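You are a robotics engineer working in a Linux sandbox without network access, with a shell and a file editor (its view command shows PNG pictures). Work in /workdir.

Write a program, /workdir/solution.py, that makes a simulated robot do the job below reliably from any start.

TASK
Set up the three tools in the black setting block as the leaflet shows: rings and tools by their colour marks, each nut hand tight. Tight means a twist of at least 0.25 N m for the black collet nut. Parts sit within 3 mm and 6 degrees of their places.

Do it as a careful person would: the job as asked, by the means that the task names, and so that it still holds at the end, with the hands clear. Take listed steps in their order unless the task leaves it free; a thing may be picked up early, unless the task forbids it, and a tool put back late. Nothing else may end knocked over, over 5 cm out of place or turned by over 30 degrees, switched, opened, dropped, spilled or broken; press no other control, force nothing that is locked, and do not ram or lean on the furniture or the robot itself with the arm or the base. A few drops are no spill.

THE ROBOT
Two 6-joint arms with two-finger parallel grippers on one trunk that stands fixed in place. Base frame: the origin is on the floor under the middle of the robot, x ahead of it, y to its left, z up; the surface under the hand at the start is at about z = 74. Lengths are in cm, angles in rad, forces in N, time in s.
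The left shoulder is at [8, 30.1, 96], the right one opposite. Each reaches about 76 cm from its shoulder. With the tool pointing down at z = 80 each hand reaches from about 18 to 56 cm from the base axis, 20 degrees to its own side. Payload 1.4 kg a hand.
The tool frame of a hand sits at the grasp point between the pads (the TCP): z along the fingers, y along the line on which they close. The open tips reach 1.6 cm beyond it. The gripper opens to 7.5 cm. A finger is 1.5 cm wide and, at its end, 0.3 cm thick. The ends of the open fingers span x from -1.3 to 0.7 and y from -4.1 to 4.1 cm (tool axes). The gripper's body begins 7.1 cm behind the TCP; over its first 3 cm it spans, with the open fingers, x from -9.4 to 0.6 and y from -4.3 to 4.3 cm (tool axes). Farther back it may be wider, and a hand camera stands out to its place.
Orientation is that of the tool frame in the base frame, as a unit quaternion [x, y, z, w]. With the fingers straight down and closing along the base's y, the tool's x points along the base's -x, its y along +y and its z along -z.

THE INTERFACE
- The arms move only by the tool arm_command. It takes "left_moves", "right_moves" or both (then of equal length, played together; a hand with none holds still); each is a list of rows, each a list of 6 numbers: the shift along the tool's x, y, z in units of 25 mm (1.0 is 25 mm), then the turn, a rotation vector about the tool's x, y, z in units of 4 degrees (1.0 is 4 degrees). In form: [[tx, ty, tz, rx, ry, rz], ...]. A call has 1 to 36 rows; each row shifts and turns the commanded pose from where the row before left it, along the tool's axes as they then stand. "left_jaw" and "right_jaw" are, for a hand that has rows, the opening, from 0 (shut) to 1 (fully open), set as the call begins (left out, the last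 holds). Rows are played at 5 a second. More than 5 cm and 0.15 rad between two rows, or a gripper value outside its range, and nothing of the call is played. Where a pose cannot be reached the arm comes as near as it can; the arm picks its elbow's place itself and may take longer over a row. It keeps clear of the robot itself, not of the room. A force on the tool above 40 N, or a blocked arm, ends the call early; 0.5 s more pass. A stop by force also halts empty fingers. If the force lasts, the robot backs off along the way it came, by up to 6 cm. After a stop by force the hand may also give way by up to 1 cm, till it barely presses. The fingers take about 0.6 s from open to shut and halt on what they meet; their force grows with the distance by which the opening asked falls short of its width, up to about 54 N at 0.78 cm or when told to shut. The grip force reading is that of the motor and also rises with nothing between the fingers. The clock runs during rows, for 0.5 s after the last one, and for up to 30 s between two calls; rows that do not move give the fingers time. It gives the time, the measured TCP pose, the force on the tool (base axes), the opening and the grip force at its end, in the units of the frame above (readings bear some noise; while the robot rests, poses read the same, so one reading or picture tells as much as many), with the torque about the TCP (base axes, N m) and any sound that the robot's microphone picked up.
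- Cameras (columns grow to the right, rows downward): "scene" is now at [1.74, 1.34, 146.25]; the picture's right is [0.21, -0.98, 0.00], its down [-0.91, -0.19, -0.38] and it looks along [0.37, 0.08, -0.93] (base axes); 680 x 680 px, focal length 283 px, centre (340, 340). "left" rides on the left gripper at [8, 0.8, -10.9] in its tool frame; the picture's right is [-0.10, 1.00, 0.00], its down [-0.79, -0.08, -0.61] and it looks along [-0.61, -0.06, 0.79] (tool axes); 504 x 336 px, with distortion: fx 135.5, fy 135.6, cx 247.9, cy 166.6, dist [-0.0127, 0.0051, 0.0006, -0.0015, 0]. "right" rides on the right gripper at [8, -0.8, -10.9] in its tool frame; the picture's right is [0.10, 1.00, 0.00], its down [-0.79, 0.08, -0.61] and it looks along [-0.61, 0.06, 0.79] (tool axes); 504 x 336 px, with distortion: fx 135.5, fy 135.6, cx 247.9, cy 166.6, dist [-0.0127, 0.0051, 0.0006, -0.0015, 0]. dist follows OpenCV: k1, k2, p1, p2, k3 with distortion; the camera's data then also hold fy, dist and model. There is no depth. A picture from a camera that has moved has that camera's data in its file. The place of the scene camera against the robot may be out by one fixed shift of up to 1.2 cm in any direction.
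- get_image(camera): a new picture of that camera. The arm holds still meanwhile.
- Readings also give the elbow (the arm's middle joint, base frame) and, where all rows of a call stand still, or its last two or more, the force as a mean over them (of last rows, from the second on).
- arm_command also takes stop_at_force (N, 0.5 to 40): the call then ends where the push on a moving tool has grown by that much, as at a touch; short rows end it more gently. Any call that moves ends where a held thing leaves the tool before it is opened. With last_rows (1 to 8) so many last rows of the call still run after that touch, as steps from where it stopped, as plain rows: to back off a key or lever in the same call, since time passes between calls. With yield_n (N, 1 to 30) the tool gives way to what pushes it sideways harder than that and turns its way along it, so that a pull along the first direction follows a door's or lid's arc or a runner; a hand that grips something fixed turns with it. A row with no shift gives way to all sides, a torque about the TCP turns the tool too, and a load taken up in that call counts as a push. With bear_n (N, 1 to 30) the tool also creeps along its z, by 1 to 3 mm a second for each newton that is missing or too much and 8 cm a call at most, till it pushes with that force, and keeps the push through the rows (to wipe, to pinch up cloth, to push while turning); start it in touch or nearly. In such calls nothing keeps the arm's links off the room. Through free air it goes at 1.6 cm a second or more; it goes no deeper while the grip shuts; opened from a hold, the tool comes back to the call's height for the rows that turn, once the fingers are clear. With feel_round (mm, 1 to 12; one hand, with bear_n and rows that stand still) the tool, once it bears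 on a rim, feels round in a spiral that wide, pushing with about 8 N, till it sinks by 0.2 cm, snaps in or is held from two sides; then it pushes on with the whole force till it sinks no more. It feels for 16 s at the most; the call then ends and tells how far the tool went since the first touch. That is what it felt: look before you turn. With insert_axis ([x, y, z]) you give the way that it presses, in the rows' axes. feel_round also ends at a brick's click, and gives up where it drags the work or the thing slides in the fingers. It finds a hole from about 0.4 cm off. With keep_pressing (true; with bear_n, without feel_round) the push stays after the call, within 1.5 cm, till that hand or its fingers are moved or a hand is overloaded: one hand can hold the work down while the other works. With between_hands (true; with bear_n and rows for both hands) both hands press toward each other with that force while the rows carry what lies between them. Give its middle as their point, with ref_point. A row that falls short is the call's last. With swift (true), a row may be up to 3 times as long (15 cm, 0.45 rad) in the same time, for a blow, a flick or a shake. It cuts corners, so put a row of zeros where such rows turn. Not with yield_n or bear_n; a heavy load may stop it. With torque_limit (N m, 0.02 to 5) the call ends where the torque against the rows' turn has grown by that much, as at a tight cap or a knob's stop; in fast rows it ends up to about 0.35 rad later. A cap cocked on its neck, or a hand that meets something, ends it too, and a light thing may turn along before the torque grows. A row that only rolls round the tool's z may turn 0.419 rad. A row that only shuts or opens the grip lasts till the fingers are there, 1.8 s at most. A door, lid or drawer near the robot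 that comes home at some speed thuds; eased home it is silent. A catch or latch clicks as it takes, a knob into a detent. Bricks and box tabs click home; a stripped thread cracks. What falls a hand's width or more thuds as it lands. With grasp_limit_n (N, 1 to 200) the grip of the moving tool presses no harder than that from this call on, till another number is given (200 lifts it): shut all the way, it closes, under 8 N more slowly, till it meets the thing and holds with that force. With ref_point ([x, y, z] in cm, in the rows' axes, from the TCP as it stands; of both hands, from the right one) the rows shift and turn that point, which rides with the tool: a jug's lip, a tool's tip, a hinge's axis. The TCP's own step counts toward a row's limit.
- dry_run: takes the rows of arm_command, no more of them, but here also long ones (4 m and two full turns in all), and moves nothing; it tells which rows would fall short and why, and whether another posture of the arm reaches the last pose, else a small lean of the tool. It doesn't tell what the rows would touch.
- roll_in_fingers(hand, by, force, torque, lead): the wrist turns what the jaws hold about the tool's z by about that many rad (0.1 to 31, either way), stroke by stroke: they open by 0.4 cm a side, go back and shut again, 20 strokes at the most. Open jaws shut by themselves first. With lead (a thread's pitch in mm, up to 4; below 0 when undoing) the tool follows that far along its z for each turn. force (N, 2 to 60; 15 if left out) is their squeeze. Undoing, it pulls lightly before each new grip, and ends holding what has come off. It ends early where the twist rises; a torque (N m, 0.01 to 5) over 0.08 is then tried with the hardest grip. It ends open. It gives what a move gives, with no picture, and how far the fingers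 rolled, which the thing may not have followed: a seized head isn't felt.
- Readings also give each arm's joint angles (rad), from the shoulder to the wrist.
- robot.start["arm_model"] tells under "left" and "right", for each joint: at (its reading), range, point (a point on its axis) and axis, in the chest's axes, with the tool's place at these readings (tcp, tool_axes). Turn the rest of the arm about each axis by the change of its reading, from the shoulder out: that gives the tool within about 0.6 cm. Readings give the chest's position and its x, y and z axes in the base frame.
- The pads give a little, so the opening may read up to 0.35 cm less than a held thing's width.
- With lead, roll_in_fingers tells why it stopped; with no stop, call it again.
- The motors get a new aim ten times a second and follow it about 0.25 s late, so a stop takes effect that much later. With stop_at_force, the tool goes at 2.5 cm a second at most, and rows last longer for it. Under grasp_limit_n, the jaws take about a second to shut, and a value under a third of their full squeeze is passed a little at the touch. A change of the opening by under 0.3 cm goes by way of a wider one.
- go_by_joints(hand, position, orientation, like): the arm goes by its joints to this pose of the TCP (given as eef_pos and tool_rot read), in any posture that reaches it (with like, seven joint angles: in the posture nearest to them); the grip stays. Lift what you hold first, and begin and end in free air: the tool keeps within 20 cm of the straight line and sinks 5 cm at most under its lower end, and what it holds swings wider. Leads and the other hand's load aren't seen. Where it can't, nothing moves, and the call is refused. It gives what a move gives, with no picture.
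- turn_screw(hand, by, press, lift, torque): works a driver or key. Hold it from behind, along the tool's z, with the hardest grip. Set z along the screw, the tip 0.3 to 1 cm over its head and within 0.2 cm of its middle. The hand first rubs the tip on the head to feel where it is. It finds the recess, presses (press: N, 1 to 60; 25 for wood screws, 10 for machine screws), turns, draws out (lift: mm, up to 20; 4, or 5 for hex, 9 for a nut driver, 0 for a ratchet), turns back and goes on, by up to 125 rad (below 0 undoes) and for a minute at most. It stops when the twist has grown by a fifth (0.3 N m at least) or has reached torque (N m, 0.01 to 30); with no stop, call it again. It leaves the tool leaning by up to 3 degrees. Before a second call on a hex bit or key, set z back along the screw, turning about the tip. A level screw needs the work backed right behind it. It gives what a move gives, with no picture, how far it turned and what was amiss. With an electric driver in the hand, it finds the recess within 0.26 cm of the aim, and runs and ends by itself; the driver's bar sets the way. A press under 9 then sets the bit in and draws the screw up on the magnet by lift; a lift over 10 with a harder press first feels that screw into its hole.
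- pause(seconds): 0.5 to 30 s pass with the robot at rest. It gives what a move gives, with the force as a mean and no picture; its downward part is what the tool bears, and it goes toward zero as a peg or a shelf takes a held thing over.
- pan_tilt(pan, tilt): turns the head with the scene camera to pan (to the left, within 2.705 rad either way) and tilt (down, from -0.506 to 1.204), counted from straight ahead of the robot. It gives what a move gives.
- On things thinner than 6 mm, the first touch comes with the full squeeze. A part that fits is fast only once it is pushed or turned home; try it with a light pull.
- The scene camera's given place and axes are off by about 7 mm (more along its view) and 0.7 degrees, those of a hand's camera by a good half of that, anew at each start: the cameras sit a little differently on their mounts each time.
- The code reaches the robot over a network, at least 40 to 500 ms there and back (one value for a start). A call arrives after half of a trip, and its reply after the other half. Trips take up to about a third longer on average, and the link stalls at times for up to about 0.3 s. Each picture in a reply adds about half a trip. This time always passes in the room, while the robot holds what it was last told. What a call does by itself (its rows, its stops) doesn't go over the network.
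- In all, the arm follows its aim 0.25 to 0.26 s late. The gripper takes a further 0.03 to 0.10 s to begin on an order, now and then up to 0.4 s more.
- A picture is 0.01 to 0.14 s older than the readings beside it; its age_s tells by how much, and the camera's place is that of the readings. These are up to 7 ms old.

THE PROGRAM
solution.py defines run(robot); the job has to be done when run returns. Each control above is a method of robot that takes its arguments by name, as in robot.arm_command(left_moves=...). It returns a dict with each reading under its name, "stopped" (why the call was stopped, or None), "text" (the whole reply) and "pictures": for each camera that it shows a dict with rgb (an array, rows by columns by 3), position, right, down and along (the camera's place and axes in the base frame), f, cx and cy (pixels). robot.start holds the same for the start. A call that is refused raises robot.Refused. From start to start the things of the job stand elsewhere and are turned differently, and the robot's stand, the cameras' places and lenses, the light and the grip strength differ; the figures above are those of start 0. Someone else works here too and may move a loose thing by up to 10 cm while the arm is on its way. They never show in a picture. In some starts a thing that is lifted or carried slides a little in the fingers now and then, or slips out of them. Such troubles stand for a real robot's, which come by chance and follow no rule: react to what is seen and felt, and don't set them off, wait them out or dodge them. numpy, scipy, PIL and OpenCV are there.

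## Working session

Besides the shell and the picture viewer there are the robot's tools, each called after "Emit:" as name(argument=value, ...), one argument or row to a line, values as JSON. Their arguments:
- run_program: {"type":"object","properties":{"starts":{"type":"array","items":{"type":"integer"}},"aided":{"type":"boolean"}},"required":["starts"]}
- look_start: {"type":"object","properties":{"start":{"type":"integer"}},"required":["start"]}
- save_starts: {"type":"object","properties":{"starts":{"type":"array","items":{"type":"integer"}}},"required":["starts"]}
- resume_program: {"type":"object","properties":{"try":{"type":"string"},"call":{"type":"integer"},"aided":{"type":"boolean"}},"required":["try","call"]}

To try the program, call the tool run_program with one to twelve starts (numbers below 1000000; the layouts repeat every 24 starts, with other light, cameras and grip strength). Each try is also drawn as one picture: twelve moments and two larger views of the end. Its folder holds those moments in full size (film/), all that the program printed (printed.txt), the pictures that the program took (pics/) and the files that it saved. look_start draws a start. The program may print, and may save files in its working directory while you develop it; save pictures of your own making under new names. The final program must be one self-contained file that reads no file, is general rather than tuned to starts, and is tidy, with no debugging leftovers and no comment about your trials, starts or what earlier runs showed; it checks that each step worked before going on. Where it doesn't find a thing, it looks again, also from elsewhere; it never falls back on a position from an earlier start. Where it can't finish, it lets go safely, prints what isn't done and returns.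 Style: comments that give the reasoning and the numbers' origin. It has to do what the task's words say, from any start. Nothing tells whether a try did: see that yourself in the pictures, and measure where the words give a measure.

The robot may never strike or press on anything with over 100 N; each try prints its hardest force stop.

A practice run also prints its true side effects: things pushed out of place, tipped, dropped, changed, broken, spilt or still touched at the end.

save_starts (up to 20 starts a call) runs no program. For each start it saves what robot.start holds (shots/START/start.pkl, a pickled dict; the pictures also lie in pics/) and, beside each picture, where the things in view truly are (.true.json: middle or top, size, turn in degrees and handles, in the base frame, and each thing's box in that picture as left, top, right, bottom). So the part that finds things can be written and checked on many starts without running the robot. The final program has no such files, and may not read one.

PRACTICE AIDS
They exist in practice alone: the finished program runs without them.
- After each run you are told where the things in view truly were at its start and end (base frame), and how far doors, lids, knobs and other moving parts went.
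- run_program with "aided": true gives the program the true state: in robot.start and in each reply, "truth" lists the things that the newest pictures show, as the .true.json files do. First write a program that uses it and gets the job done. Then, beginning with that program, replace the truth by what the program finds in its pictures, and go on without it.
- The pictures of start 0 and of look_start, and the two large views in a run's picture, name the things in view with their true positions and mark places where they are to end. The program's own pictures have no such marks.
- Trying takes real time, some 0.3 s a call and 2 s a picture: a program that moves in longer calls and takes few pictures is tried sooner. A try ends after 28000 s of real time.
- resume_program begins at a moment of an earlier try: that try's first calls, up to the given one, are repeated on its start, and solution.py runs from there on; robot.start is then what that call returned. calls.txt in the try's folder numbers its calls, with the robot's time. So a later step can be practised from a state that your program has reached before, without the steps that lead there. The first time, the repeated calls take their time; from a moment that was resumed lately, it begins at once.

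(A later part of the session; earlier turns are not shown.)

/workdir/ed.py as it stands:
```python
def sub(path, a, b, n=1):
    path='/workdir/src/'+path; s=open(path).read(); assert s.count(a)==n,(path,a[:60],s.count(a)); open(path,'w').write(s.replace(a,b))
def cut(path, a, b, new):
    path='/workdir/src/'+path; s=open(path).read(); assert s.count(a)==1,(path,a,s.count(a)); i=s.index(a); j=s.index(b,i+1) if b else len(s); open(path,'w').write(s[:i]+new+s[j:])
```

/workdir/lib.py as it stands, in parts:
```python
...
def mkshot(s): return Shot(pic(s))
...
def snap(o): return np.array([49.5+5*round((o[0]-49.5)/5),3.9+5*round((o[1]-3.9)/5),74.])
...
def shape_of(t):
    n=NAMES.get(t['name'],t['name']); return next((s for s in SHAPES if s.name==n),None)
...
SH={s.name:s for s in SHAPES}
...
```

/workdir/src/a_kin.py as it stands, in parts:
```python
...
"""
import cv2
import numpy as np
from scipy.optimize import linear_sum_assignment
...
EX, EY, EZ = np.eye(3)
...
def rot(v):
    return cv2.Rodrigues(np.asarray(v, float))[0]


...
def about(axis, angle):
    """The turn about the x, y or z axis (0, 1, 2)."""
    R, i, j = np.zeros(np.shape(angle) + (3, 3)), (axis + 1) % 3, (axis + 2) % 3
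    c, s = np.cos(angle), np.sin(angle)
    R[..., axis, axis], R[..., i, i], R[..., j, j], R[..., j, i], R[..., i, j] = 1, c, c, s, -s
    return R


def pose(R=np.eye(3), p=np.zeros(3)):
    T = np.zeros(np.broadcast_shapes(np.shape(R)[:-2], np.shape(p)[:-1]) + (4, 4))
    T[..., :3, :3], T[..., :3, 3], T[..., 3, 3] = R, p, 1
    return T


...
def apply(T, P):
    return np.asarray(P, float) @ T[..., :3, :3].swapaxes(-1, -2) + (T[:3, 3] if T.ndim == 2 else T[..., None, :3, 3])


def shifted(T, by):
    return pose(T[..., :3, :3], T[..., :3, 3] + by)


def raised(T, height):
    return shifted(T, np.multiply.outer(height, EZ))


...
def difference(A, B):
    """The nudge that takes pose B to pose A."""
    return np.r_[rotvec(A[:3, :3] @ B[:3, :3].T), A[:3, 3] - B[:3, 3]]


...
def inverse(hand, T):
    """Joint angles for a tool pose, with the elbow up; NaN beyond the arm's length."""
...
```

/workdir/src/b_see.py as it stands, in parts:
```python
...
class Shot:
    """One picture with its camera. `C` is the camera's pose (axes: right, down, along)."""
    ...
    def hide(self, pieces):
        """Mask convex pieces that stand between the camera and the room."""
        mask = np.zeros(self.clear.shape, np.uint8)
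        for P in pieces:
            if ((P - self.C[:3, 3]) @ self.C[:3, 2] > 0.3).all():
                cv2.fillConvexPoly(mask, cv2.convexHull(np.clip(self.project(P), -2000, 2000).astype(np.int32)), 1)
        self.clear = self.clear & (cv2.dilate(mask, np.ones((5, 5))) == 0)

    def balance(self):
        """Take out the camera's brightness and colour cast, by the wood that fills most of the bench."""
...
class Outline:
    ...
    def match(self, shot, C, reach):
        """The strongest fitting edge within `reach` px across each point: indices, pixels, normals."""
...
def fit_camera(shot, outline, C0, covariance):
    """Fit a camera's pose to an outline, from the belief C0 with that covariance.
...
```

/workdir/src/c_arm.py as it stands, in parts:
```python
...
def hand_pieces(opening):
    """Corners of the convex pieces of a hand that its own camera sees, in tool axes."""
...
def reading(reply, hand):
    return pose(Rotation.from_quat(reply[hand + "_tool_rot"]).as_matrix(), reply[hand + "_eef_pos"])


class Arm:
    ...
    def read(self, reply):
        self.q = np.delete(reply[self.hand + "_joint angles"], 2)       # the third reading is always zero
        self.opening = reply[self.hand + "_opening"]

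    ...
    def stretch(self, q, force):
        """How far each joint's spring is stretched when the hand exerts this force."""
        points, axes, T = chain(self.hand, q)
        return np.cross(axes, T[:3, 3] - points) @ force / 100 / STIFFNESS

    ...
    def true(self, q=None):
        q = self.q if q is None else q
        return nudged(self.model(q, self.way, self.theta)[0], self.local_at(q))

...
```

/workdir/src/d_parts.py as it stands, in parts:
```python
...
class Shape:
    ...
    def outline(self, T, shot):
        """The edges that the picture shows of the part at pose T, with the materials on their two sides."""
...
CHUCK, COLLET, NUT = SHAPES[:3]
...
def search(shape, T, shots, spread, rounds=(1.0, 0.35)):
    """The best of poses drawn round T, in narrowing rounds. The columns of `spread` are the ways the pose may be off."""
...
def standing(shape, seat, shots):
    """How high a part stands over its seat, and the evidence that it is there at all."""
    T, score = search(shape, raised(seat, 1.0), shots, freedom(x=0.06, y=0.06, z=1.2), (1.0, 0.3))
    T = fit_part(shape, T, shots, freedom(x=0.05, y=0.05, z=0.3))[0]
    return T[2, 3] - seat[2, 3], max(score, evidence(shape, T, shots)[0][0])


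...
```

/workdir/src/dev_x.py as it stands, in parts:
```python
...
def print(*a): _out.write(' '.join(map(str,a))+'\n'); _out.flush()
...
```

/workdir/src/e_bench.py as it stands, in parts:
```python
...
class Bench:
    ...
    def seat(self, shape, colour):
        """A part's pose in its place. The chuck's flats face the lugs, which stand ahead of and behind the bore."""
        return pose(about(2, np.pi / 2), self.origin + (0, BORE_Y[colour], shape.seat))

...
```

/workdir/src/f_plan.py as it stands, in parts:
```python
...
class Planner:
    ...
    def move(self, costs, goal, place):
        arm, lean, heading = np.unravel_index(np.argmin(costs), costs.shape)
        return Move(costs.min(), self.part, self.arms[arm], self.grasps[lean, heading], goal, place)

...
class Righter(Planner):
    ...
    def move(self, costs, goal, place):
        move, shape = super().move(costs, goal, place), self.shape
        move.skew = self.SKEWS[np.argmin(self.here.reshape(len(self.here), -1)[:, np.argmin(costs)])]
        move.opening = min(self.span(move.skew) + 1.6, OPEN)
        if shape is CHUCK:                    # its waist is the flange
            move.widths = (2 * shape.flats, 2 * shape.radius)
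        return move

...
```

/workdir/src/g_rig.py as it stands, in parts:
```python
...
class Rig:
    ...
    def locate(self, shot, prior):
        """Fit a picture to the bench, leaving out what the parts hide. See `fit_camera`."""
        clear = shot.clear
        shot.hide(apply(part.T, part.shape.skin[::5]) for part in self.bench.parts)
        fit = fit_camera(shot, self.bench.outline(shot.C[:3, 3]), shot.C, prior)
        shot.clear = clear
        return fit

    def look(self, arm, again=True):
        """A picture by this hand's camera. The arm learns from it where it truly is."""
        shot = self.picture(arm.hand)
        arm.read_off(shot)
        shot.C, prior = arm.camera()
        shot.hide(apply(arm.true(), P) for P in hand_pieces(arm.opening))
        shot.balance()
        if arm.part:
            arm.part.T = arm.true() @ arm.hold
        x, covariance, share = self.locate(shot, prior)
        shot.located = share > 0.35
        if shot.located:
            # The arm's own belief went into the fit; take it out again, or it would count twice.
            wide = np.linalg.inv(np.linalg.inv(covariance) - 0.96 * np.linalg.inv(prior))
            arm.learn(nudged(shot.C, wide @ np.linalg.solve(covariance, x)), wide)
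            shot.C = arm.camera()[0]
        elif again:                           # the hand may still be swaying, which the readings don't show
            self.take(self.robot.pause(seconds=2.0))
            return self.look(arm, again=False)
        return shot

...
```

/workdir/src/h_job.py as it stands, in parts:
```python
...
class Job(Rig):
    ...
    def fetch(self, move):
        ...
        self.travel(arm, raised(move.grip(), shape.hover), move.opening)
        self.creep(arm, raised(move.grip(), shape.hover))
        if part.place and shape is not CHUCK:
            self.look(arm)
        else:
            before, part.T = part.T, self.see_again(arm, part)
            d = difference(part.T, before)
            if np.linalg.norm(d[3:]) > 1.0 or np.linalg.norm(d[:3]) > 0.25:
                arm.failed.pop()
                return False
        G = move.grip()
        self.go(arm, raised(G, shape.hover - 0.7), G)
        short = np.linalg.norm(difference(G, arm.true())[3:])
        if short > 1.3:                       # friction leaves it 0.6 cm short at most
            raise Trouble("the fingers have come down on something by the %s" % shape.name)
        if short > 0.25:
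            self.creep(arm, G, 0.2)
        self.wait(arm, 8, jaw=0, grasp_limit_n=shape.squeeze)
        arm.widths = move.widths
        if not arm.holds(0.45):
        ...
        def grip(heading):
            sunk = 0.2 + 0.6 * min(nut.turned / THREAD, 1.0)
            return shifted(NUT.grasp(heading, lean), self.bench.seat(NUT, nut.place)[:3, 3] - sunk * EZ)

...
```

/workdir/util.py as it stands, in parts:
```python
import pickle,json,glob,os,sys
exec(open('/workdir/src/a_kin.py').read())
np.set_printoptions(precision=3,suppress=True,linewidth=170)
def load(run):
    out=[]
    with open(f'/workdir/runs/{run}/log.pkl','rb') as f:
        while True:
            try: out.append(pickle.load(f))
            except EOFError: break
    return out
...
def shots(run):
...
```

View /workdir/tmp/a.png

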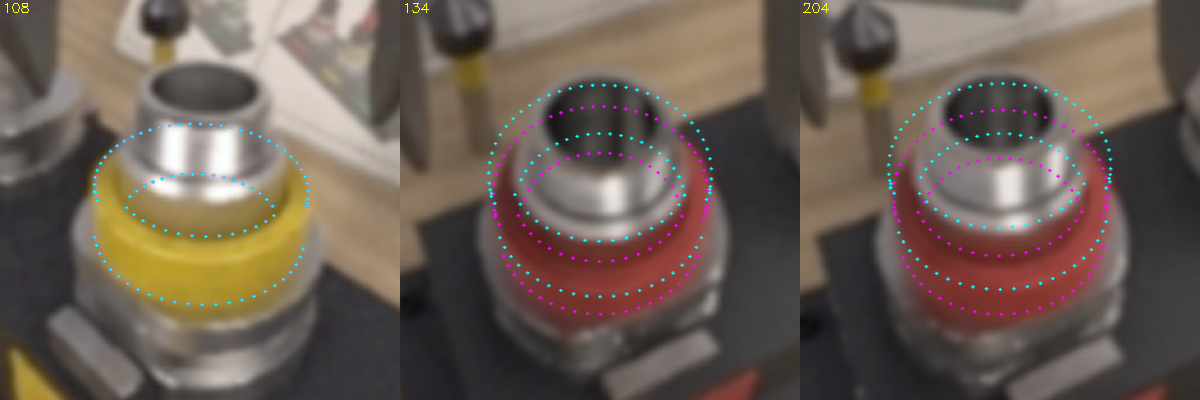

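```bash
cd /workdir && cat t67.py | head -20; cat > t77.py <<'E'
"""lag per call: t77.py RUN hand a b"""
import sys
exec(open('lib.py').read())
np.set_printoptions(precision=1,suppress=True,linewidth=200)
run,h,a,b=sys.argv[1],sys.argv[2],int(sys.argv[3]),int(sys.argv[4]); L=load(run); aim=reading(L[0][3],h)
for n,name,k,r in L[1:]:
    if name=='note' or h+'_eef_pos' not in r: continue
    if name=='arm_command':
        for row in np.array(k.get(h+'_moves',[])): aim=aim@pose(rot(np.radians(4*row[3:])),2.5*row[:3])
    if name=='go_by_joints' and k['hand']==h: aim=pose(Rotation.from_quat(k['orientation']).as_matrix(),k['position'])
    T=reading(r,h); d=difference(aim,T); q=np.delete(r[h+'_joint angles'],2)
    if a<=n<=b and name!='get_image':
        t=min((t for t in r.get('truth') or [] if 'chuck' in t['name']),key=lambda t:np.linalg.norm(t['centre']-T[:3,3]),default=None)
        print(n,name[:6],len(k.get(h+'_moves',[])),'p',T[:3,3],'lag %.1f deg %.1f cm'%(np.degrees(np.linalg.norm(d[:3])),np.linalg.norm(d[3:])),np.degrees(inverse(h,aim)-q),'op %.1f'%r[h+'_opening'],'F',np.array(r[h+'_wrist_force']),t and (t['centre'],t['tilt']),(r['stopped'] or '')[-70:-45])
    if r['stopped']: aim=T
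E
python3 t77.py 032_start212 left 170 178;  python3 t77.py 032_start212 left 216 231
```

```text
from lib import *
np.set_printoptions(precision=1,floatmode='fixed')
run=sys.argv[1]; h=sys.argv[2]; L=load(run); R={n:(k,r) for n,name,k,r in L if name!='note'}
for n,name,k,r in L:
    if name=='note' and h in k.get('arms',{}) and int(sys.argv[3])<=n<=int(sys.argv[4]):
        a=k['arms'][h]; c=inverse(h,a['aim']); T=a['T']
        print(n,'rows',len(R[n][0].get(h+'_moves',[])),'free' if k['free'] else '    ','q',np.degrees(a['q']),'cmd-q',np.degrees(c-a['q']),'bias',np.degrees(a['bias'][:4]),T[:3,3]-k['origin'],'op',R[n][1][h+'_opening'])
170 arm_co 7 p [ 54.1 -11.8  87.4] lag 10.9 deg 7.2 cm [ 0.4 -3.6 -1.2 -6.2 -0.8  0.4] op 3.9 F [ 3.  -3.6 -6.7] ([54.5, -11.4, 82.7], 2) 
171 arm_co 5 p [ 53.9 -11.8  86.6] lag 10.9 deg 6.8 cm [ 0.4 -3.  -1.1 -6.8 -1.7  0.6] op 3.9 F [-0.7  1.1 -6.4] ([54.4, -11.3, 81.9], 2) 
172 arm_co 6 p [ 53.9 -11.7  85.4] lag 10.6 deg 6.1 cm [ 0.5 -1.9 -1.4 -7.3 -1.7  0.6] op 3.9 F [ 0.   1.4 -5.5] ([54.4, -11.3, 80.7], 2) 
173 arm_co 3 p [ 54.  -11.7  85. ] lag 10.7 deg 6.0 cm [ 0.5 -1.9 -1.2 -7.7 -1.7  0.6] op 3.9 F [-0.5  1.8 -4. ] ([54.4, -11.2, 80.4], 2) 
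174 arm_co 4 p [ 53.9 -11.5  84.4] lag 12.4 deg 7.8 cm [ 0.8 -3.6 -0.8 -8.3  0.2  1.1] op 3.9 F [-1.9  1.1  0.5] ([54.4, -11.2, 79.9], 1) hand): the arm was blocke
175 go_by_ 0 p [ 54.  -11.5  84.7] lag 11.0 deg 7.6 cm [ 0.1 -3.7 -1.7 -5.6 -0.8  0.2] op 3.9 F [-1.8  1.4 -5. ] ([54.4, -11.2, 79.9], 1) 
176 go_by_ 0 p [ 54.  -11.5  84.7] lag 11.0 deg 7.6 cm [ 0.1 -3.7 -1.7 -5.6 -0.9  0.2] op 3.9 F [ 0.9 -1.  -5.8] ([54.4, -11.2, 79.9], 1) 
177 arm_co 32 p [49.6 39.9 92. ] lag 9.4 deg 4.6 cm [-0.1 -1.5 -1.3 -6.2  2.1  0.3] op 3.9 F [ 0.6  0.4 -3.8] ([50.2, 39.9, 87.8], 1) 
178 arm_co 9 p [48.1 28.3 88.5] lag 9.1 deg 4.9 cm [ 0.  -2.1 -2.5 -4.   3.   0.2] op 3.9 F [-2.  1. -9.] ([48.7, 28.9, 84.4], 1) 
216 arm_co 7 p [ 54.6 -11.2  89.3] lag 9.6 deg 5.6 cm [ 0.2 -1.7 -1.9 -6.  -0.8  0.2] op 3.9 F [-1.4  2.5 -6.5] ([55.0, -10.9, 84.9], 1) 
218 arm_co 4 p [ 54.3 -11.7  87.9] lag 9.9 deg 5.7 cm [ 0.3 -1.8 -1.6 -6.2 -1.7 -0.2] op 3.9 F [ 1.2 -0.2 -5.5] ([54.7, -11.3, 83.5], 0) 
219 arm_co 7 p [ 54.3 -11.8  87.9] lag 9.3 deg 5.4 cm [ 0.2 -1.8 -1.5 -6.1 -0.6  0.3] op 3.9 F [-0.3  0.2 -5.4] ([54.7, -11.4, 83.5], 0) 
220 arm_co 7 p [ 54.2 -11.8  87.5] lag 9.4 deg 5.7 cm [ 0.2 -2.  -1.7 -5.9 -0.6  0.5] op 3.9 F [ 0.8  0.4 -5.7] ([54.7, -11.3, 83.1], 0) 
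221 arm_co 5 p [ 54.1 -11.6  86.1] lag 10.4 deg 5.9 cm [ 0.2 -2.2 -0.8 -7.4 -0.5  0.6] op 3.9 F [ 0.2  0.2 -5.8] ([54.5, -11.2, 81.7], 1) 
222 arm_co 6 p [ 54.  -11.5  84.1] lag 10.8 deg 6.0 cm [ 0.3 -2.  -0.8 -8.1 -0.5  0.5] op 3.9 F [-0.3  1.1 -0.3] ([54.4, -11.2, 79.9], 0) hand): the arm was blocke
223 go_by_ 0 p [ 54.2 -11.4  84.4] lag 9.9 deg 6.4 cm [ 0.1 -2.5 -2.  -5.3 -1.1  0.2] op 3.9 F [-6.4  4.5 -7.5] ([54.4, -11.2, 79.9], 1) 
224 go_by_ 0 p [ 54.1 -11.5  84.4] lag 9.8 deg 6.4 cm [ 0.  -2.5 -2.  -5.3 -1.1  0.2] op 3.9 F [-3.   3.5 -7.7] ([54.4, -11.2, 79.9], 1) 
225 arm_co 32 p [ 51.   28.5 103.7] lag 1.4 deg 4.2 cm [-0.2  1.7  7.6 -9.5  0.7  0.7] op 0.0 F [-0.5 -0.4 -0.9] ([37.6, 23.5, 77.1], 90) e held thing left the too
226 go_by_ 0 p [ 51.   28.5 103.6] lag 0.4 deg 0.1 cm [-0.1  0.2 -0.3  0.2 -0.1  0.2] op 0.0 F [ 0.7 -0.2  1.5] ([37.6, 23.5, 77.1], 90) 
227 go_by_ 0 p [ 51.   28.5 103.6] lag 0.2 deg 0.1 cm [-0.   0.2 -0.3  0.2 -0.1  0.2] op 0.0 F [-0.3 -0.1 -0.4] ([37.6, 23.5, 77.1], 90) 
228 arm_co 3 p [ 51.1  28.5 103.5] lag 0.9 deg 0.7 cm [-0.1  0.8  0.2  0.1  0.4  0.3] op 2.0 F [-0.1 -1.5  1.5] ([37.6, 23.5, 77.1], 90) 
229 arm_co 19 p [ 36.7  62.8 113. ] lag 2.0 deg 1.2 cm [-0.1 -0.6 -0.8 -0.6 -0.2 -0.2] op 2.0 F [ 0.9  0.5 -0.9] ([37.6, 23.5, 77.1], 90) 
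231 arm_co 26 p [38.7 46.6 98.4] lag 1.1 deg 0.2 cm [ 0.2  0.8 -0.7  0.5 -0.3 -0.6] op 7.5 F [-2.6 -0.2 -1.8] ([37.6, 23.5, 77.1], 90) 
```

```bash
cd /workdir && cat > t78.py <<'E'
"""chuck lowering: predicted stretch vs lag, pecks"""
import sys,re
exec(open('lib.py').read())
np.set_printoptions(precision=1,suppress=True,linewidth=200)
R=[]
for f in sorted(glob.glob('runs/02[3567]_*/out.txt')+glob.glob('runs/03[02]_*/out.txt')):
    run=f.split('/')[1]; L=load(run); rep={n:r for n,name,k,r in L if name!='note'}; txt=open(f,errors='ignore').read().split('FETCH ')
    N={n:k for n,name,k,r in L if name=='note' and 'arms' in k}
    for s in txt[1:]:
        h=s.split('\n')[0]
        if not h.startswith('collet chuck') or not re.search('-> (red|yellow|green)',h): continue
        hand='left' if ' left ' in h else 'right'; ns=[int(m) for m in re.findall(r'(\d+) +[\d.]+ +(?:down cmd|crept)',s.split('WITHDRAW')[0])]
        if not ns: continue
        lag=[np.degrees(np.linalg.norm(difference(N[n]['arms'][hand]['aim'],reading(rep[n],hand))[:3])) for n in range(ns[0]-2,ns[-1]+1) if n in N and hand in N[n]['arms']]
        q=N[ns[0]]['arms'][hand]['q']; a=Arm.__new__(Arm); a.hand=hand; st=a.stretch(q,6.6*EZ)
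        R.append((np.degrees(np.abs(st).sum()),np.degrees(abs(st[1:4].sum())),max(lag),int(re.search(r'lean (\d+)',h).group(1)),len(re.findall('down cmd 2.00',s)),'blocked' in s,run))
R.sort()
for a,b in((0,4),(4,5),(5,6),(6,7),(7,8),(8,8.5),(8.5,9),(9,20)):
    s=[r for r in R if a<=r[1]<b]
    if s: print(a,b,len(s),'lag max %.1f mean %.1f'%(max(r[2] for r in s),np.mean([r[2] for r in s])),'pecks %.1f'%np.mean([r[4] for r in s]),'leans',min(r[3] for r in s),max(r[3] for r in s),'blocked',[r[-1] for r in s if r[5]])
E
python3 t78.py; cat t68.py | head -30
```

```text
0 4 3 lag max 4.3 mean 3.3 pecks 1.0 leans 10 18 blocked []
4 5 23 lag max 10.2 mean 5.1 pecks 0.8 leans 18 48 blocked ['032_start212']
5 6 18 lag max 8.2 mean 6.1 pecks 0.9 leans 18 30 blocked []
6 7 19 lag max 10.8 mean 7.5 pecks 1.4 leans 25 42 blocked []
7 8 14 lag max 10.4 mean 7.6 pecks 1.8 leans 25 42 blocked []
8 8.5 7 lag max 10.7 mean 9.2 pecks 1.7 leans 36 57 blocked []
8.5 9 7 lag max 10.3 mean 9.2 pecks 2.0 leans 39 48 blocked []
9 20 20 lag max 13.4 mean 9.8 pecks 1.6 leans 33 60 blocked ['023_start94', '032_start212', '032_start212', '023_start79']
import re,glob,collections,numpy as np
D=collections.defaultdict(list)
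for f in sorted(glob.glob('runs/02[3-7]*/out.txt')):
    name=None; prev=''
    for l in open(f,errors='ignore'):
        m=re.search(r'FETCH (\S+ ?[a-z]*) ',l)
        if m: name=m.group(1).strip(); name='ring' if 'ring' in name else name
        m=re.search(r'down cmd (\S+) foot \[\s*(\S+)\s+(\S+)\s+(\S+?)\s*\]',l)
        if m and 'crept' in prev: D[name,float(m.group(1))].append(float(m.group(4))-float(m.group(1))-1)
        prev=l
for k,v in sorted(D.items()):
    h=np.histogram(v,np.arange(-1.4,.41,.1))[0]; print('%-22s'%(k,),' '.join('%3s'%(x or '.') for x in h))
print(' '*22,' '.join('%3d'%round(10*x) for x in np.arange(-1.4,.31,.1)))
```

```bash
cd /workdir && cat > t79.py <<'E'
"""ring puts: sequence of gate results with hold error"""
import re,glob,numpy as np,collections
C=collections.Counter()
for f in sorted(glob.glob('runs/02[3567]_*/out.txt')+glob.glob('runs/03[02]_*/out.txt')):
    for s in open(f,errors='ignore').read().split('FETCH ')[1:]:
        h=s.split('\n')[0]
        if not re.match(r'\w+ ring \[\S+ +\S+ +74',h) or not re.search('-> (red|yellow|green)',h): continue
        s=s.split('WITHDRAW')[0]; D=re.findall(r'down cmd (\S+) foot \[(.*?)\] F .*?true-est \[(.*?)\] tilt (\d+)',s)
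        if not D: continue
        n1=sum(d[0]=='3.00' for d in D); n2=sum(d[0]=='1.30' for d in D); C[n1,n2]+=1
        if n2>1:
            print(f.split('/')[1],re.search(r'lean \d+',h).group(0),' | '.join('%s (%.1f,%.1f) z%.1f t%s'%(d[0][:3],*(np.array(d[1].split(),float)+np.array(d[2].split(),float)),d[3]) for d in D if d[0][:3] in('1.3','0.9','-0.'))[:260])
print(C)
E
python3 t79.py
```

```text
027_start153 lean 39 1.3 (0.1,0.0) z2.5 t0 | 1.3 (0.4,0.1) z2.6 t1 | 1.3 (-0.1,0.0) z1.6 t1 | -0. (-0.1,0.0) z0.1 t1
027_start154 lean 36 1.3 (0.3,-0.1) z2.6 t0 | 1.3 (0.3,-0.2) z2.6 t0 | 1.3 (-0.1,0.0) z1.5 t0 | -0. (-0.1,0.0) z0.0 t0
027_start156 lean 39 1.3 (0.1,-0.2) z2.6 t0 | 1.3 (0.4,-0.2) z2.6 t0 | 1.3 (-0.1,0.0) z1.5 t0 | -0. (-0.1,0.0) z0.1 t0
027_start158 lean 30 1.3 (0.1,0.1) z2.5 t0 | 1.3 (0.4,0.2) z2.6 t0 | 1.3 (-0.1,0.0) z1.6 t0 | -0. (-0.1,0.0) z0.3 t0
027_start158 lean 45 1.3 (0.2,0.1) z2.5 t1 | 1.3 (0.4,0.1) z2.5 t2 | 1.3 (-0.1,0.0) z1.3 t2 | -0. (-0.1,0.0) z0.1 t2
027_start161 lean 33 1.3 (0.4,-0.1) z2.6 t1 | 1.3 (0.3,-0.2) z2.5 t2 | 1.3 (-0.1,0.1) z1.8 t2 | -0. (-0.1,0.0) z0.3 t2
027_start161 lean 45 1.3 (0.4,0.1) z2.6 t0 | 1.3 (0.5,0.0) z2.5 t3 | 1.3 (0.0,0.1) z1.6 t3 | -0. (-0.1,0.0) z0.2 t3
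030_start183 lean 36 1.3 (0.1,0.0) z2.5 t1 | 1.3 (0.4,-0.1) z2.5 t3 | 1.3 (-0.1,0.0) z1.8 t3 | 0.9 (-0.1,0.0) z1.3 t3 | -0. (-0.1,0.0) z0.2 t3
030_start186 lean 30 1.3 (0.1,-0.1) z2.4 t4 | 1.3 (0.3,-0.3) z2.5 t4 | 1.3 (-0.1,-0.1) z1.6 t4 | -0. (-0.1,0.0) z0.2 t4
030_start186 lean 39 1.3 (0.1,-0.4) z2.6 t1 | 1.3 (0.1,-0.2) z1.7 t16 | -0. (0.1,-0.2) z1.6 t16 | -0. (-0.0,-0.1) z1.6 t16
030_start187 lean 33 1.3 (0.3,-0.3) z2.5 t2 | 1.3 (0.4,-0.2) z2.5 t3 | 1.3 (0.0,0.0) z1.5 t3 | -0. (0.0,0.0) z0.1 t3
030_start188 lean 25 1.3 (-0.1,0.0) z2.1 t0 | 1.3 (0.3,-0.2) z2.6 t0 | 1.3 (-0.1,-0.0) z1.7 t1 | -0. (-0.1,0.0) z0.3 t0
030_start188 lean 33 1.3 (0.0,0.1) z2.5 t0 | 1.3 (0.3,0.2) z2.6 t1 | 1.3 (-0.1,0.0) z1.7 t0 | -0. (-0.1,0.0) z0.3 t0
030_start188 lean 45 1.3 (0.1,-0.2) z2.5 t1 | 1.3 (0.2,-0.4) z2.6 t1 | 1.3 (-0.1,-0.1) z1.6 t1 | -0. (-0.1,-0.1) z0.3 t1
030_start191 lean 10 1.3 (0.2,0.0) z2.6 t1 | 1.3 (0.4,0.0) z2.6 t1 | 1.3 (-0.1,-0.0) z1.5 t0 | -0. (-0.1,0.0) z0.0 t0
030_start191 lean 33 1.3 (0.3,-0.2) z2.5 t2 | 1.3 (0.4,-0.3) z2.5 t3 | 1.3 (0.4,-0.3) z2.6 t2 | 1.3 (0.4,-0.1) z2.6 t3 | 1.3 (0.2,-0.5) z2.5 t3 | 1.3 (0.4,-0.3) z2.5 t4 | 1.3 (0.0,-0.0) z1.8 t3 | 0.9 (0.0,0.0) z1.6 t3 | -0. (0.0,-0.0) z0.8 t3 | -0. (0.0,0.0) z0.3 t3
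032_start173 lean 39 1.3 (0.4,-0.1) z2.6 t0 | 1.3 (0.4,-0.2) z2.6 t1 | 1.3 (0.0,0.1) z1.8 t0 | 0.9 (0.0,0.1) z1.4 t1 | -0. (0.0,0.1) z0.4 t1 | -0. (0.0,0.1) z0.0 t1
032_start191 lean 33 1.3 (0.1,-0.1) z2.4 t4 | 1.3 (0.3,-0.3) z2.5 t5 | 1.3 (0.0,0.1) z1.9 t4 | 1.3 (0.4,0.1) z2.6 t4 | 1.3 (0.1,-0.2) z2.3 t6 | 1.3 (0.3,-0.2) z2.4 t8 | 1.3 (0.0,-0.0) z1.9 t6 | 0.9 (0.0,0.0) z1.4 t6 | -0. (-0.1,-0.0) z0.5 t6 | -0. (-0.1,-0.0) z0.4 t6
032_start199 lean 45 1.3 (0.3,-0.2) z2.6 t1 | 1.3 (0.4,-0.1) z2.6 t0 | 1.3 (-0.1,0.0) z1.2 t0 | -0. (-0.1,0.0) z0.0 t0
032_start205 lean 33 1.3 (0.4,-0.2) z2.6 t1 | 1.3 (0.6,-0.6) z2.6 t44 | 1.3 (0.6,-0.5) z2.7 t43 | 1.3 (0.6,-0.5) z2.6 t43 | 1.3 (0.5,-0.6) z2.7 t43 | 1.3 (0.6,-0.5) z2.6 t44 | 1.3 (0.5,-0.4) z2.7 t40
032_start205 lean 30 1.3 (0.1,-0.1) z2.5 t0 | 1.3 (0.4,-0.1) z2.6 t0 | 1.3 (-0.1,0.0) z1.5 t0 | -0. (0.0,0.0) z0.0 t0
032_start212 lean 33 1.3 (0.2,-0.1) z2.6 t1 | 1.3 (0.4,0.0) z2.6 t1 | 1.3 (-0.1,0.1) z1.5 t1 | -0. (-0.1,0.1) z0.2 t1
Counter({(1, 1): 45, (1, 3): 18, (0, 0): 17, (1, 7): 2, (2, 1): 1, (1, 2): 1, (3, 7): 1})
```

```bash
cd /workdir && cat > t80.py <<'E'
"""errors along ahead/aside at the place: estimate (at in_hand), control (first sink), and the close look's correction"""
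import sys,re
exec(open('lib.py').read())
np.set_printoptions(precision=2,suppress=True,linewidth=200)
R={}; V=lambda s:np.array(s.split(),float)
for f in sorted(glob.glob('runs/02[3567]_*/out.txt')+glob.glob('runs/03[02-9]_*/out.txt')):
    run=f.split('/')[1]; L=load(run); N={n:k for n,name,k,r in L if name=='note' and 'arms' in k}
    for s in open(f,errors='ignore').read().split('FETCH ')[1:]:
        h=s.split('\n')[0]; s=s.split('WITHDRAW')[0]
        if not re.search('-> (red|yellow|green)',h) or 'toppled' in h: continue
        name=h.split(' [')[0]; name='ring' if name.endswith(' ring') else name; hand='left' if ' left ' in h else 'right'
        a=re.search(r'seen score (\S+) moved \[(.*?)\] true-est \[(.*?)\]',s); b=re.search(r'inhand d \[(.*?)\] true-est \[(.*?)\]',s); c=re.search(r'(\d+) +\S+ +down cmd (\S+) foot \[(.*?)\] F .*?true-est \[(.*?)\]',s); l=re.search(r'lifted op \S+ true-est \[(.*?)\]',s); g=re.search(r'at grasp \[(.*?)\]',s)
        if not(a and b and c and l): continue
        hd=np.radians(float(re.search(r'head (\S+)',h).group(1))); lean=float(re.search(r'lean (\d+)',h).group(1)); A0=about(2,hd)
        T=N[int(c.group(1))]['arms'][hand]['T']; A1=about(2,np.arctan2(-T[0,1],T[1,1])); fix=np.array([.1,0,0])
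        free=V(c.group(3))[2]<float(c.group(2))+.45
        R.setdefault(name,[]).append(np.r_[lean,(V(a.group(2))@A0)[:2],((V(a.group(3))+fix)@A0)[:2],((V(l.group(1))+fix)@A0)[:2],((V(b.group(2))+fix)@A1)[:2],((V(c.group(4))+fix)@A1)[:2],(V(c.group(3))@A1)[:2],free])
pickle.dump(R,open('tmp/err.pkl','wb'))
for n,r in R.items():
    r=np.array(r); r=r[np.abs(r[:,1:-1]).max(1)<1.2]
    for lo,hi in((0,26),(26,70)):
        s=r[(r[:,0]>=lo)&(r[:,0]<hi)]
        if len(s)>3: print('%-13s %2d+ n=%2d'%(n,lo,len(s)),' '.join('%s %5.2f±%.2f'%(t,s[:,i].mean(),s[:,i].std()) for t,i in(('moved',1),('seen',3),('lifted',5),('inhand',7),('sink',9),('ctl',11),('| aside sink',10),('ctl',12))),'slope %.2f'%np.polyfit(s[:,1],s[:,9],1)[0],'free %.2f'%s[:,-1].mean())
E
python3 t80.py
```

```text
collet chuck   0+ n=21 moved -0.04±0.06 seen  0.14±0.06 lifted  0.07±0.07 inhand  0.21±0.09 sink  0.17±0.10 ctl -0.05±0.10 | aside sink  0.04±0.10 ctl -0.00±0.08 slope -0.35 free 0.95
collet chuck  26+ n=30 moved -0.06±0.15 seen  0.16±0.13 lifted  0.02±0.12 inhand  0.20±0.12 sink  0.20±0.13 ctl  0.04±0.26 | aside sink  0.06±0.12 ctl -0.01±0.08 slope -0.01 free 0.60
ring           0+ n=16 moved -0.07±0.07 seen  0.12±0.08 lifted  0.06±0.11 inhand  0.13±0.09 sink  0.12±0.09 ctl -0.03±0.07 | aside sink  0.07±0.08 ctl -0.04±0.07 slope -0.41 free 1.00
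ring          26+ n=31 moved -0.17±0.12 seen  0.20±0.12 lifted  0.17±0.14 inhand  0.22±0.13 sink  0.21±0.15 ctl -0.05±0.07 | aside sink  0.08±0.09 ctl -0.04±0.08 slope -0.52 free 0.97
spring collet  0+ n=17 moved -0.08±0.07 seen  0.12±0.07 lifted  0.09±0.09 inhand  0.09±0.12 sink  0.10±0.10 ctl -0.03±0.07 | aside sink  0.01±0.09 ctl -0.01±0.07 slope -0.64 free 1.00
spring collet 26+ n=21 moved -0.05±0.14 seen  0.09±0.15 lifted  0.05±0.13 inhand  0.05±0.18 sink  0.09±0.11 ctl -0.02±0.08 | aside sink  0.01±0.11 ctl  0.01±0.09 slope -0.52 free 0.95
collet nut     0+ n=20 moved -0.03±0.05 seen  0.12±0.07 lifted  0.07±0.06 inhand  0.13±0.12 sink  0.13±0.09 ctl -0.03±0.11 | aside sink  0.01±0.08 ctl -0.04±0.10 slope -0.76 free 0.95
collet nut    26+ n=16 moved -0.02±0.04 seen  0.10±0.07 lifted  0.07±0.08 inhand  0.09±0.13 sink  0.10±0.08 ctl -0.01±0.06 | aside sink  0.07±0.11 ctl -0.01±0.09 slope -1.34 free 1.00
edge finder   26+ n=12 moved -0.07±0.07 seen  0.10±0.02 lifted  0.12±0.06 inhand  0.05±0.07 sink  0.10±0.08 ctl -0.06±0.11 | aside sink -0.05±0.07 ctl  0.06±0.06 slope -0.38 free 0.83
twist drill   26+ n=12 moved -0.07±0.09 seen  0.10±0.05 lifted  0.03±0.06 inhand -0.06±0.11 sink  0.03±0.09 ctl  0.09±0.12 | aside sink -0.07±0.08 ctl  0.06±0.06 slope -0.29 free 0.33
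countersink   26+ n=10 moved -0.06±0.11 seen  0.07±0.08 lifted  0.02±0.11 inhand -0.00±0.12 sink  0.04±0.07 ctl  0.05±0.11 | aside sink -0.03±0.10 ctl  0.04±0.09 slope -0.26 free 0.60
```

```bash
cd /workdir && grep -n "BORE_Y" src/*.py | cut -c1-150; awk '/^def bench_outline/,/^def leaflet_outline/' src/b_see.py; awk '/    def hide/,/    def balance/' src/b_see.py | head -30; python3 - <<'E'
import sys
exec(open('/workdir/lib.py').read())
L=load('032_start173'); r=[r for n,name,k,r in L if r.get('truth')][-1]
print([(t['name'],t['centre'],t.get('size')) for t in r['truth'] if 'block' in t['name'] or 'chuck' in t['name']])
E
```

```text
src/b_see.py:178:BORE_Y = {"red": 10.0, "yellow": 0.0, "green": -10.0}
src/b_see.py:192:    for colour, m in BORE_Y.items():
src/e_bench.py:120:        return pose(about(2, np.pi / 2), self.origin + (0, BORE_Y[colour], shape.seat))
def bench_outline(origin, eye, empty=COLOURS):
    """The fixed edges that a camera at `eye` can see; `empty` names the bores that hold nothing."""
    x, y, z = eye - origin
    o = Outline()
    for colour, m in BORE_Y.items():
        if x < -6.0:
            for s in (1, -1):
                o.line((-4.13, m + 2.57 * s, 1.2), (-4.13, m + 2.57 * s, 3.66), 4, s * EY, PAINT[colour])
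            for h, s in ((1.2, -1), (3.66, 1)):
                o.line((-4.13, m - 2.57, h), (-4.13, m + 2.57, h), 7, s * EZ, PAINT[colour])
        if colour in empty:
            u = ring_of(20)
            u = u[np.abs(u[:, 0]) < 0.75]                               # the rest lies behind the lugs
            o.add(2.37 * u + (0, m, BLOCK_TOP), np.cross(EZ, u), u, DARK)
    if x < 3.9:
        for a, b in ((-14, -12), (-7.5, -2.5), (2.5, 7.5), (12, 14)):
            o.line((3.91, a, 4.04), (3.91, b, 4.04), 4, EX + EZ, DARK)
    if x < -4.8:
        o.line((-4.81, -16.4, 0), (-4.81, 16.4, 0), 30, -EX - EZ, DARK)
    for s in (1, -1):
        if y * s > 16.4:
            o.line((-4.8, 16.41 * s, 0), (4.8, 16.41 * s, 0), 8, s * EY, DARK)
        if 14.5 - y * s > 0.9 * (z - BLOCK_TOP):
            o.line((-0.8, 14.48 * s, 4.04), (3.9, 14.48 * s, 4.04), 6, s * EY + EZ, DARK)
        for tape in (40.89, -40.99):                                    # the yellow tapes, 1.9 cm wide
            o.line((-22, tape + 0.96 * s, 0), (30, tape + 0.96 * s, 0), 24, s * EY, (0.1, 0.25, -1))
    if x > -23.5:
        o.line((-24.54, -70, 0), (-24.54, 70, 0), 50, -EX, (1, 0.5, -0.3))   # the bench's front edge
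    return o.placed(pose(p=origin))


def leaflet_outline():
    def hide(self, pieces):
        """Mask convex pieces that stand between the camera and the room."""
        mask = np.zeros(self.clear.shape, np.uint8)
        for P in pieces:
            if ((P - self.C[:3, 3]) @ self.C[:3, 2] > 0.3).all():
                cv2.fillConvexPoly(mask, cv2.convexHull(np.clip(self.project(P), -2000, 2000).astype(np.int32)), 1)
        self.clear = self.clear & (cv2.dilate(mask, np.ones((5, 5))) == 0)

    def balance(self):
[('bare collet chuck', [54.4, 13.9, 79.9], [6.3, 5.3, 9.8]), ('bare collet chuck', [54.4, -6.1, 79.9], [6.3, 5.3, 9.8]), ('bare collet chuck', [54.4, 3.9, 79.9], [6.3, 5.3, 9.8])]
```

```bash
cd /workdir && cat > t81.py <<'E'
"""collect inspect looks: (run,n,shape,place,shot,true dz,tilt)"""
import sys,re
exec(open('lib.py').read())
out=[]
for f in sorted(glob.glob('runs/02[67]_*/out.txt')+glob.glob('runs/03[02]_*/out.txt')):
    run=f.split('/')[1]; ns={}
    for s in open(f,errors='ignore').read().split('FETCH ')[1:]:
        h=s.split('\n')[0]; p=re.search('-> (red|yellow|green)',h); m=re.search(r'(\d+) +[\d.]+   standing (.*?) dz (\S+) score (\S+)',s)
        if p and m and m.group(2) in h and len(ns)<22: ns[int(m.group(1))]=(m.group(2),p.group(1),float(m.group(3)),float(m.group(4)))
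    if not ns: continue
    L=load(run); notes={n:k for n,name,k,r in L if name=='note' and 'C' in k}
    for s in shots(run):
        if s['n'] in ns and s['n'] in notes and s['truth']:
            k=notes[s['n']]; name,place,dz,sc=ns[s['n']]; seat=Bench(k['origin']).seat(SH[name],place); off=snap(k['origin'])-k['origin']
            t=min((t for t in s['truth'] if shape_of(t) is SH[name]),key=lambda t:np.linalg.norm(t['centre']-off-seat[:3,3]),default=None)
            out.append(dict(run=run,n=s['n'],name=name,place=place,dz=dz,sc=sc,k={a:k[a] for a in('C','T','opening','origin')},pic={a:b for a,b in s.items() if a not in('truth','last')},true=t and (t['centre'][2]-SH[name].height/2-seat[2,3],t['tilt'])))
pickle.dump(out,open('tmp/insp.pkl','wb'))
import collections
D=collections.defaultdict(list)
for o in out: D['ring' if o['name'].endswith(' ring') else o['name']].append(o)
for n,L in D.items():
    ok=[o for o in L if not o['true'] or o['true'][0]<.25]; dz=np.array([o['dz'] for o in ok]); sc=np.array([o['sc'] for o in ok])
    print(n,len(ok),'dz',np.percentile(dz,[0,5,50,95,100]).round(2),'score',np.percentile(sc,[0,5,50]).round(2),'need %.2f'%(.6*SH[L[0]['name']].sure),'high:',[(round(o['true'][0],1),o['true'][1],o['dz'],o['sc']) for o in L if o['true'] and o['true'][0]>=.25])
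E
python3 t81.py
```

```text
collet chuck 82 dz [-0.2  -0.17 -0.07  0.03  0.08] score [0.19 0.24 0.44] need 0.10 high: []
ring 85 dz [-0.57 -0.32 -0.12  0.9   0.98] score [0.25 0.28 0.34] need 0.20 high: [(np.float64(2.7), 40, 2.6, 0.34)]
spring collet 59 dz [-0.55 -0.34 -0.14 -0.01  0.13] score [0.16 0.32 0.49] need 0.23 high: []
collet nut 57 dz [-0.56 -0.5  -0.41 -0.26  0.02] score [0.39 0.54 0.76] need 0.19 high: []
twist drill 25 dz [-0.68 -0.45 -0.21 -0.11 -0.1 ] score [0.33 0.36 0.46] need 0.16 high: []
countersink 17 dz [-0.29 -0.27 -0.13  0.    0.02] score [0.33 0.35 0.49] need 0.16 high: []
edge finder 19 dz [-0.47 -0.45 -0.2  -0.05 -0.04] score [0.35 0.4  0.46] need 0.16 high: []
```

```bash
cd /workdir && cat > t82.py <<'E'
import sys
exec(open('lib.py').read())
np.set_printoptions(precision=2,suppress=True,linewidth=200)
D=[o for o in pickle.load(open('tmp/insp.pkl','rb')) if o['name'].endswith(' ring')]
def mk(o):
    k=o['k']; sh=mkshot(o['pic']); sh.C=k['C']; sh.hide(apply(k['T'],P) for P in hand_pieces(k['opening'])); sh.balance(); return sh
R={v:[] for v in range(3)}
for o in D:
    sh=mk(o); shape=SH[o['name']]; B=Bench(o['k']['origin']); seat=B.seat(shape,o['place']); clear=sh.clear
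    for v in range(3):
        sh.clear=clear
        if v==1: sh.hide([apply(B.seat(CHUCK,o['place']),CHUCK.skin[CHUCK.skin[:,2]>7.2])])
        if v==2: sh.hide([apply(B.seat(CHUCK,o['place']),CHUCK.skin[CHUCK.skin[:,2]>8.2])])
        R[v].append(standing(shape,seat,[sh]))
        if o['true'][0]>.25: print(v,o['true'],np.array(R[v].pop()))
for v,r in R.items(): r=np.array(r); print(v,np.percentile(r[:,0],[0,5,25,50,75,95,100]),np.percentile(r[:,1],[0,5,50]))
E
python3 t82.py
```

```text
0 (np.float64(2.700000000000003), 40) [2.6  0.34]
1 (np.float64(2.700000000000003), 40) [2.57 0.54]
2 (np.float64(2.700000000000003), 40) [2.58 0.39]
0 [-0.57 -0.32 -0.19 -0.12  0.23  0.91  0.98] [0.25 0.28 0.34]
1 [-0.68 -0.4  -0.27 -0.2  -0.14 -0.08  0.01] [0.42 0.48 0.54]
2 [-0.56 -0.32 -0.19 -0.13  0.43  0.89  1.  ] [0.29 0.34 0.45]
```

```bash
cd /workdir && grep -n "hide(" src/[a-h]_*.py | cut -c1-140; python3 - <<'E'
from ed import *
s=open('/workdir/src/b_see.py').read()
s=s.replace('-4.13,','-4.03,').replace('(3.91,','(4.01,').replace('(-4.81,','(-4.71,').replace('(-4.8, 16.41','(-4.7, 16.41').replace('(4.8, 16.41','(4.7, 16.41').replace('-24.54','-24.44').replace('if x < 3.9:','if x < 4.0:').replace('if x < -4.8:','if x < -4.7:').replace('(3.9, 14.48','(4.0, 14.48')
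open('/workdir/src/b_see.py','w').write(s)
cut('b_see.py','    def hide(self, pieces):','        mask = np.zeros','''    def without(self, pieces):
        """The picture with convex pieces masked that stand between the camera and the room."""
''')
sub('b_see.py','''        self.clear = self.clear & (cv2.dilate(mask, np.ones((5, 5))) == 0)
''','''        masked = copy.copy(self)
        masked.clear = self.clear & (cv2.dilate(mask, np.ones((5, 5))) == 0)
        return masked
''')
sub('a_kin.py','import cv2\n','import copy\n\nimport cv2\n')
cut('g_rig.py','        clear = shot.clear\n','    def look(','''        shot = shot.without(apply(part.T, part.shape.skin[::5]) for part in self.bench.parts)
        return fit_camera(shot, self.bench.outline(shot.C[:3, 3]), shot.C, prior)

''')
sub('g_rig.py','        shot.hide(apply(arm.true(), P)','        shot = shot.without(apply(arm.true(), P)')
sub('d_parts.py','''    T, score = search(shape, raised(seat, 1.0)''','''    if shape.step == "ring":                  # the chuck hides its far side, and mirrors its near side
        neck = apply(raised(seat, CHUCK.seat - shape.seat), CHUCK.skin[CHUCK.skin[:, 2] > 7.2])
        shots = [shot.without([neck]) for shot in shots]
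    T, score = search(shape, raised(seat, 1.0)''')
sub('h_job.py','''                arm.failed.pop()
                return False
        G = move.grip()''','''                arm.failed.pop()
                return False
            part.T = shifted(part.T, -np.clip(d[3:] / 2, -0.15, 0.15))  # within 0.3 cm, the survey is as good a guide
        G = move.grip()''')
E
cat >> lib.py <<'E'
def _hide(s,p): s.clear=s.without(p).clear
Shot.hide=_hide
E
sed -n 1,75p src/b_see.py | grep -v '^$' | sed -n 3,66p
```

```text
src/b_see.py:31:    def hide(self, pieces):
src/g_rig.py:140:        shot.hide(apply(part.T, part.shape.skin[::5]) for part in self.bench.parts)
src/g_rig.py:150:        shot.hide(apply(arm.true(), P) for P in hand_pieces(arm.opening))
WOOD = np.array([1.24, 1.0, 0.74], np.float32)   # every picture is balanced to give the bench this colour
DARK, BRIGHT = (-1, -1, -1), (1, 1, 1)
def sample(image, uv):
    """The image's channels at these pixels."""
    flat = np.clip(uv, -9.0, 999.0).astype(np.float32).reshape(-1, 2)
    n, width = len(flat), 1000                                          # remap takes maps of limited size only
    grid = np.concatenate([flat, np.zeros((width - n % width, 2), np.float32)]).reshape(-1, width, 2)
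    out = cv2.remap(image, grid, None, cv2.INTER_LINEAR, borderMode=cv2.BORDER_REPLICATE)
    return out.reshape(-1, image.shape[2])[:n].reshape(uv.shape[:-1] + image.shape[2:])
class Shot:
    """One picture with its camera. `C` is the camera's pose (axes: right, down, along)."""
    def __init__(self, picture):
        self.C = pose(np.array([picture[k] for k in ("right", "down", "along")]).T, picture["position"])
        self.focal = np.array([picture["f"], picture.get("fy", picture["f"])])
        self.centre = np.array([picture["cx"], picture["cy"]]) - 0.5    # pixel middles lie at whole numbers
        self.dist = picture.get("dist")
        self.image = cv2.GaussianBlur(np.asarray(picture["rgb"], np.float32), (0, 0), 0.6)
        self.clear = np.ones(self.image.shape[:2], bool)                # False where the robot hides the room
        self.softened, self.materials, self.located = {}, None, False
    def without(self, pieces):
        """The picture with convex pieces masked that stand between the camera and the room."""
        mask = np.zeros(self.clear.shape, np.uint8)
        for P in pieces:
            if ((P - self.C[:3, 3]) @ self.C[:3, 2] > 0.3).all():
                cv2.fillConvexPoly(mask, cv2.convexHull(np.clip(self.project(P), -2000, 2000).astype(np.int32)), 1)
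        masked = copy.copy(self)
        masked.clear = self.clear & (cv2.dilate(mask, np.ones((5, 5))) == 0)
        return masked
    def balance(self):
        """Take out the camera's brightness and colour cast, by the wood that fills most of the bench."""
        x, y = np.meshgrid(np.arange(28.0, 76.0, 1.5), np.arange(-60.0, 60.0, 1.5))
        P = np.c_[x.ravel(), y.ravel(), np.full(x.size, TABLE)]
        rgb = self.sample(self.project(P[self.sees(P)])) if self.sees(P).any() else np.zeros((0, 3))
        wood = rgb[(rgb[:, 0] > 1.25 * rgb[:, 2]) & (rgb[:, 0] < 2.6 * rgb[:, 2]) & (rgb[:, 1] > 25)]
        level = np.median(wood, axis=0) if len(wood) > 30 else self.image.mean() * WOOD
        self.image *= (WOOD / level).astype(np.float32)
    def project(self, P, C=None):
        C = self.C if C is None else C
        X = (np.asarray(P, float) - C[:3, 3]) @ C[:3, :3]
        z = np.maximum(X[..., 2], 1e-2)
        x, y = X[..., 0] / z, X[..., 1] / z
        if self.dist is not None:
            k1, k2, p1, p2 = self.dist[:4]
            r2 = np.minimum(x * x + y * y, 6.0)
            g = 1 + k1 * r2 + k2 * r2 * r2
            x, y = (x * g + 2 * p1 * x * y + p2 * (r2 + 2 * np.minimum(x * x, 6.0)),
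                    y * g + 2 * p2 * x * y + p1 * (r2 + 2 * np.minimum(y * y, 6.0)))
        return np.stack([x, y], axis=-1) * self.focal + self.centre
    def open_at(self, uv, margin=3):
        h, w = self.clear.shape
        u, v = uv[..., 0], uv[..., 1]
        inside = (u > margin) & (u < w - 1 - margin) & (v > margin) & (v < h - 1 - margin)
        return inside & self.clear[np.clip(v, 0, h - 1).astype(int), np.clip(u, 0, w - 1).astype(int)]
    def sees(self, P, C=None):
        C = self.C if C is None else C
        return self.open_at(self.project(P, C)) & ((P - C[:3, 3]) @ C[:3, 2] > 1.0)
    def sample(self, uv, blur=0):
        if blur and blur not in self.softened:
            self.softened[blur] = cv2.GaussianBlur(self.image, (0, 0), blur)
```

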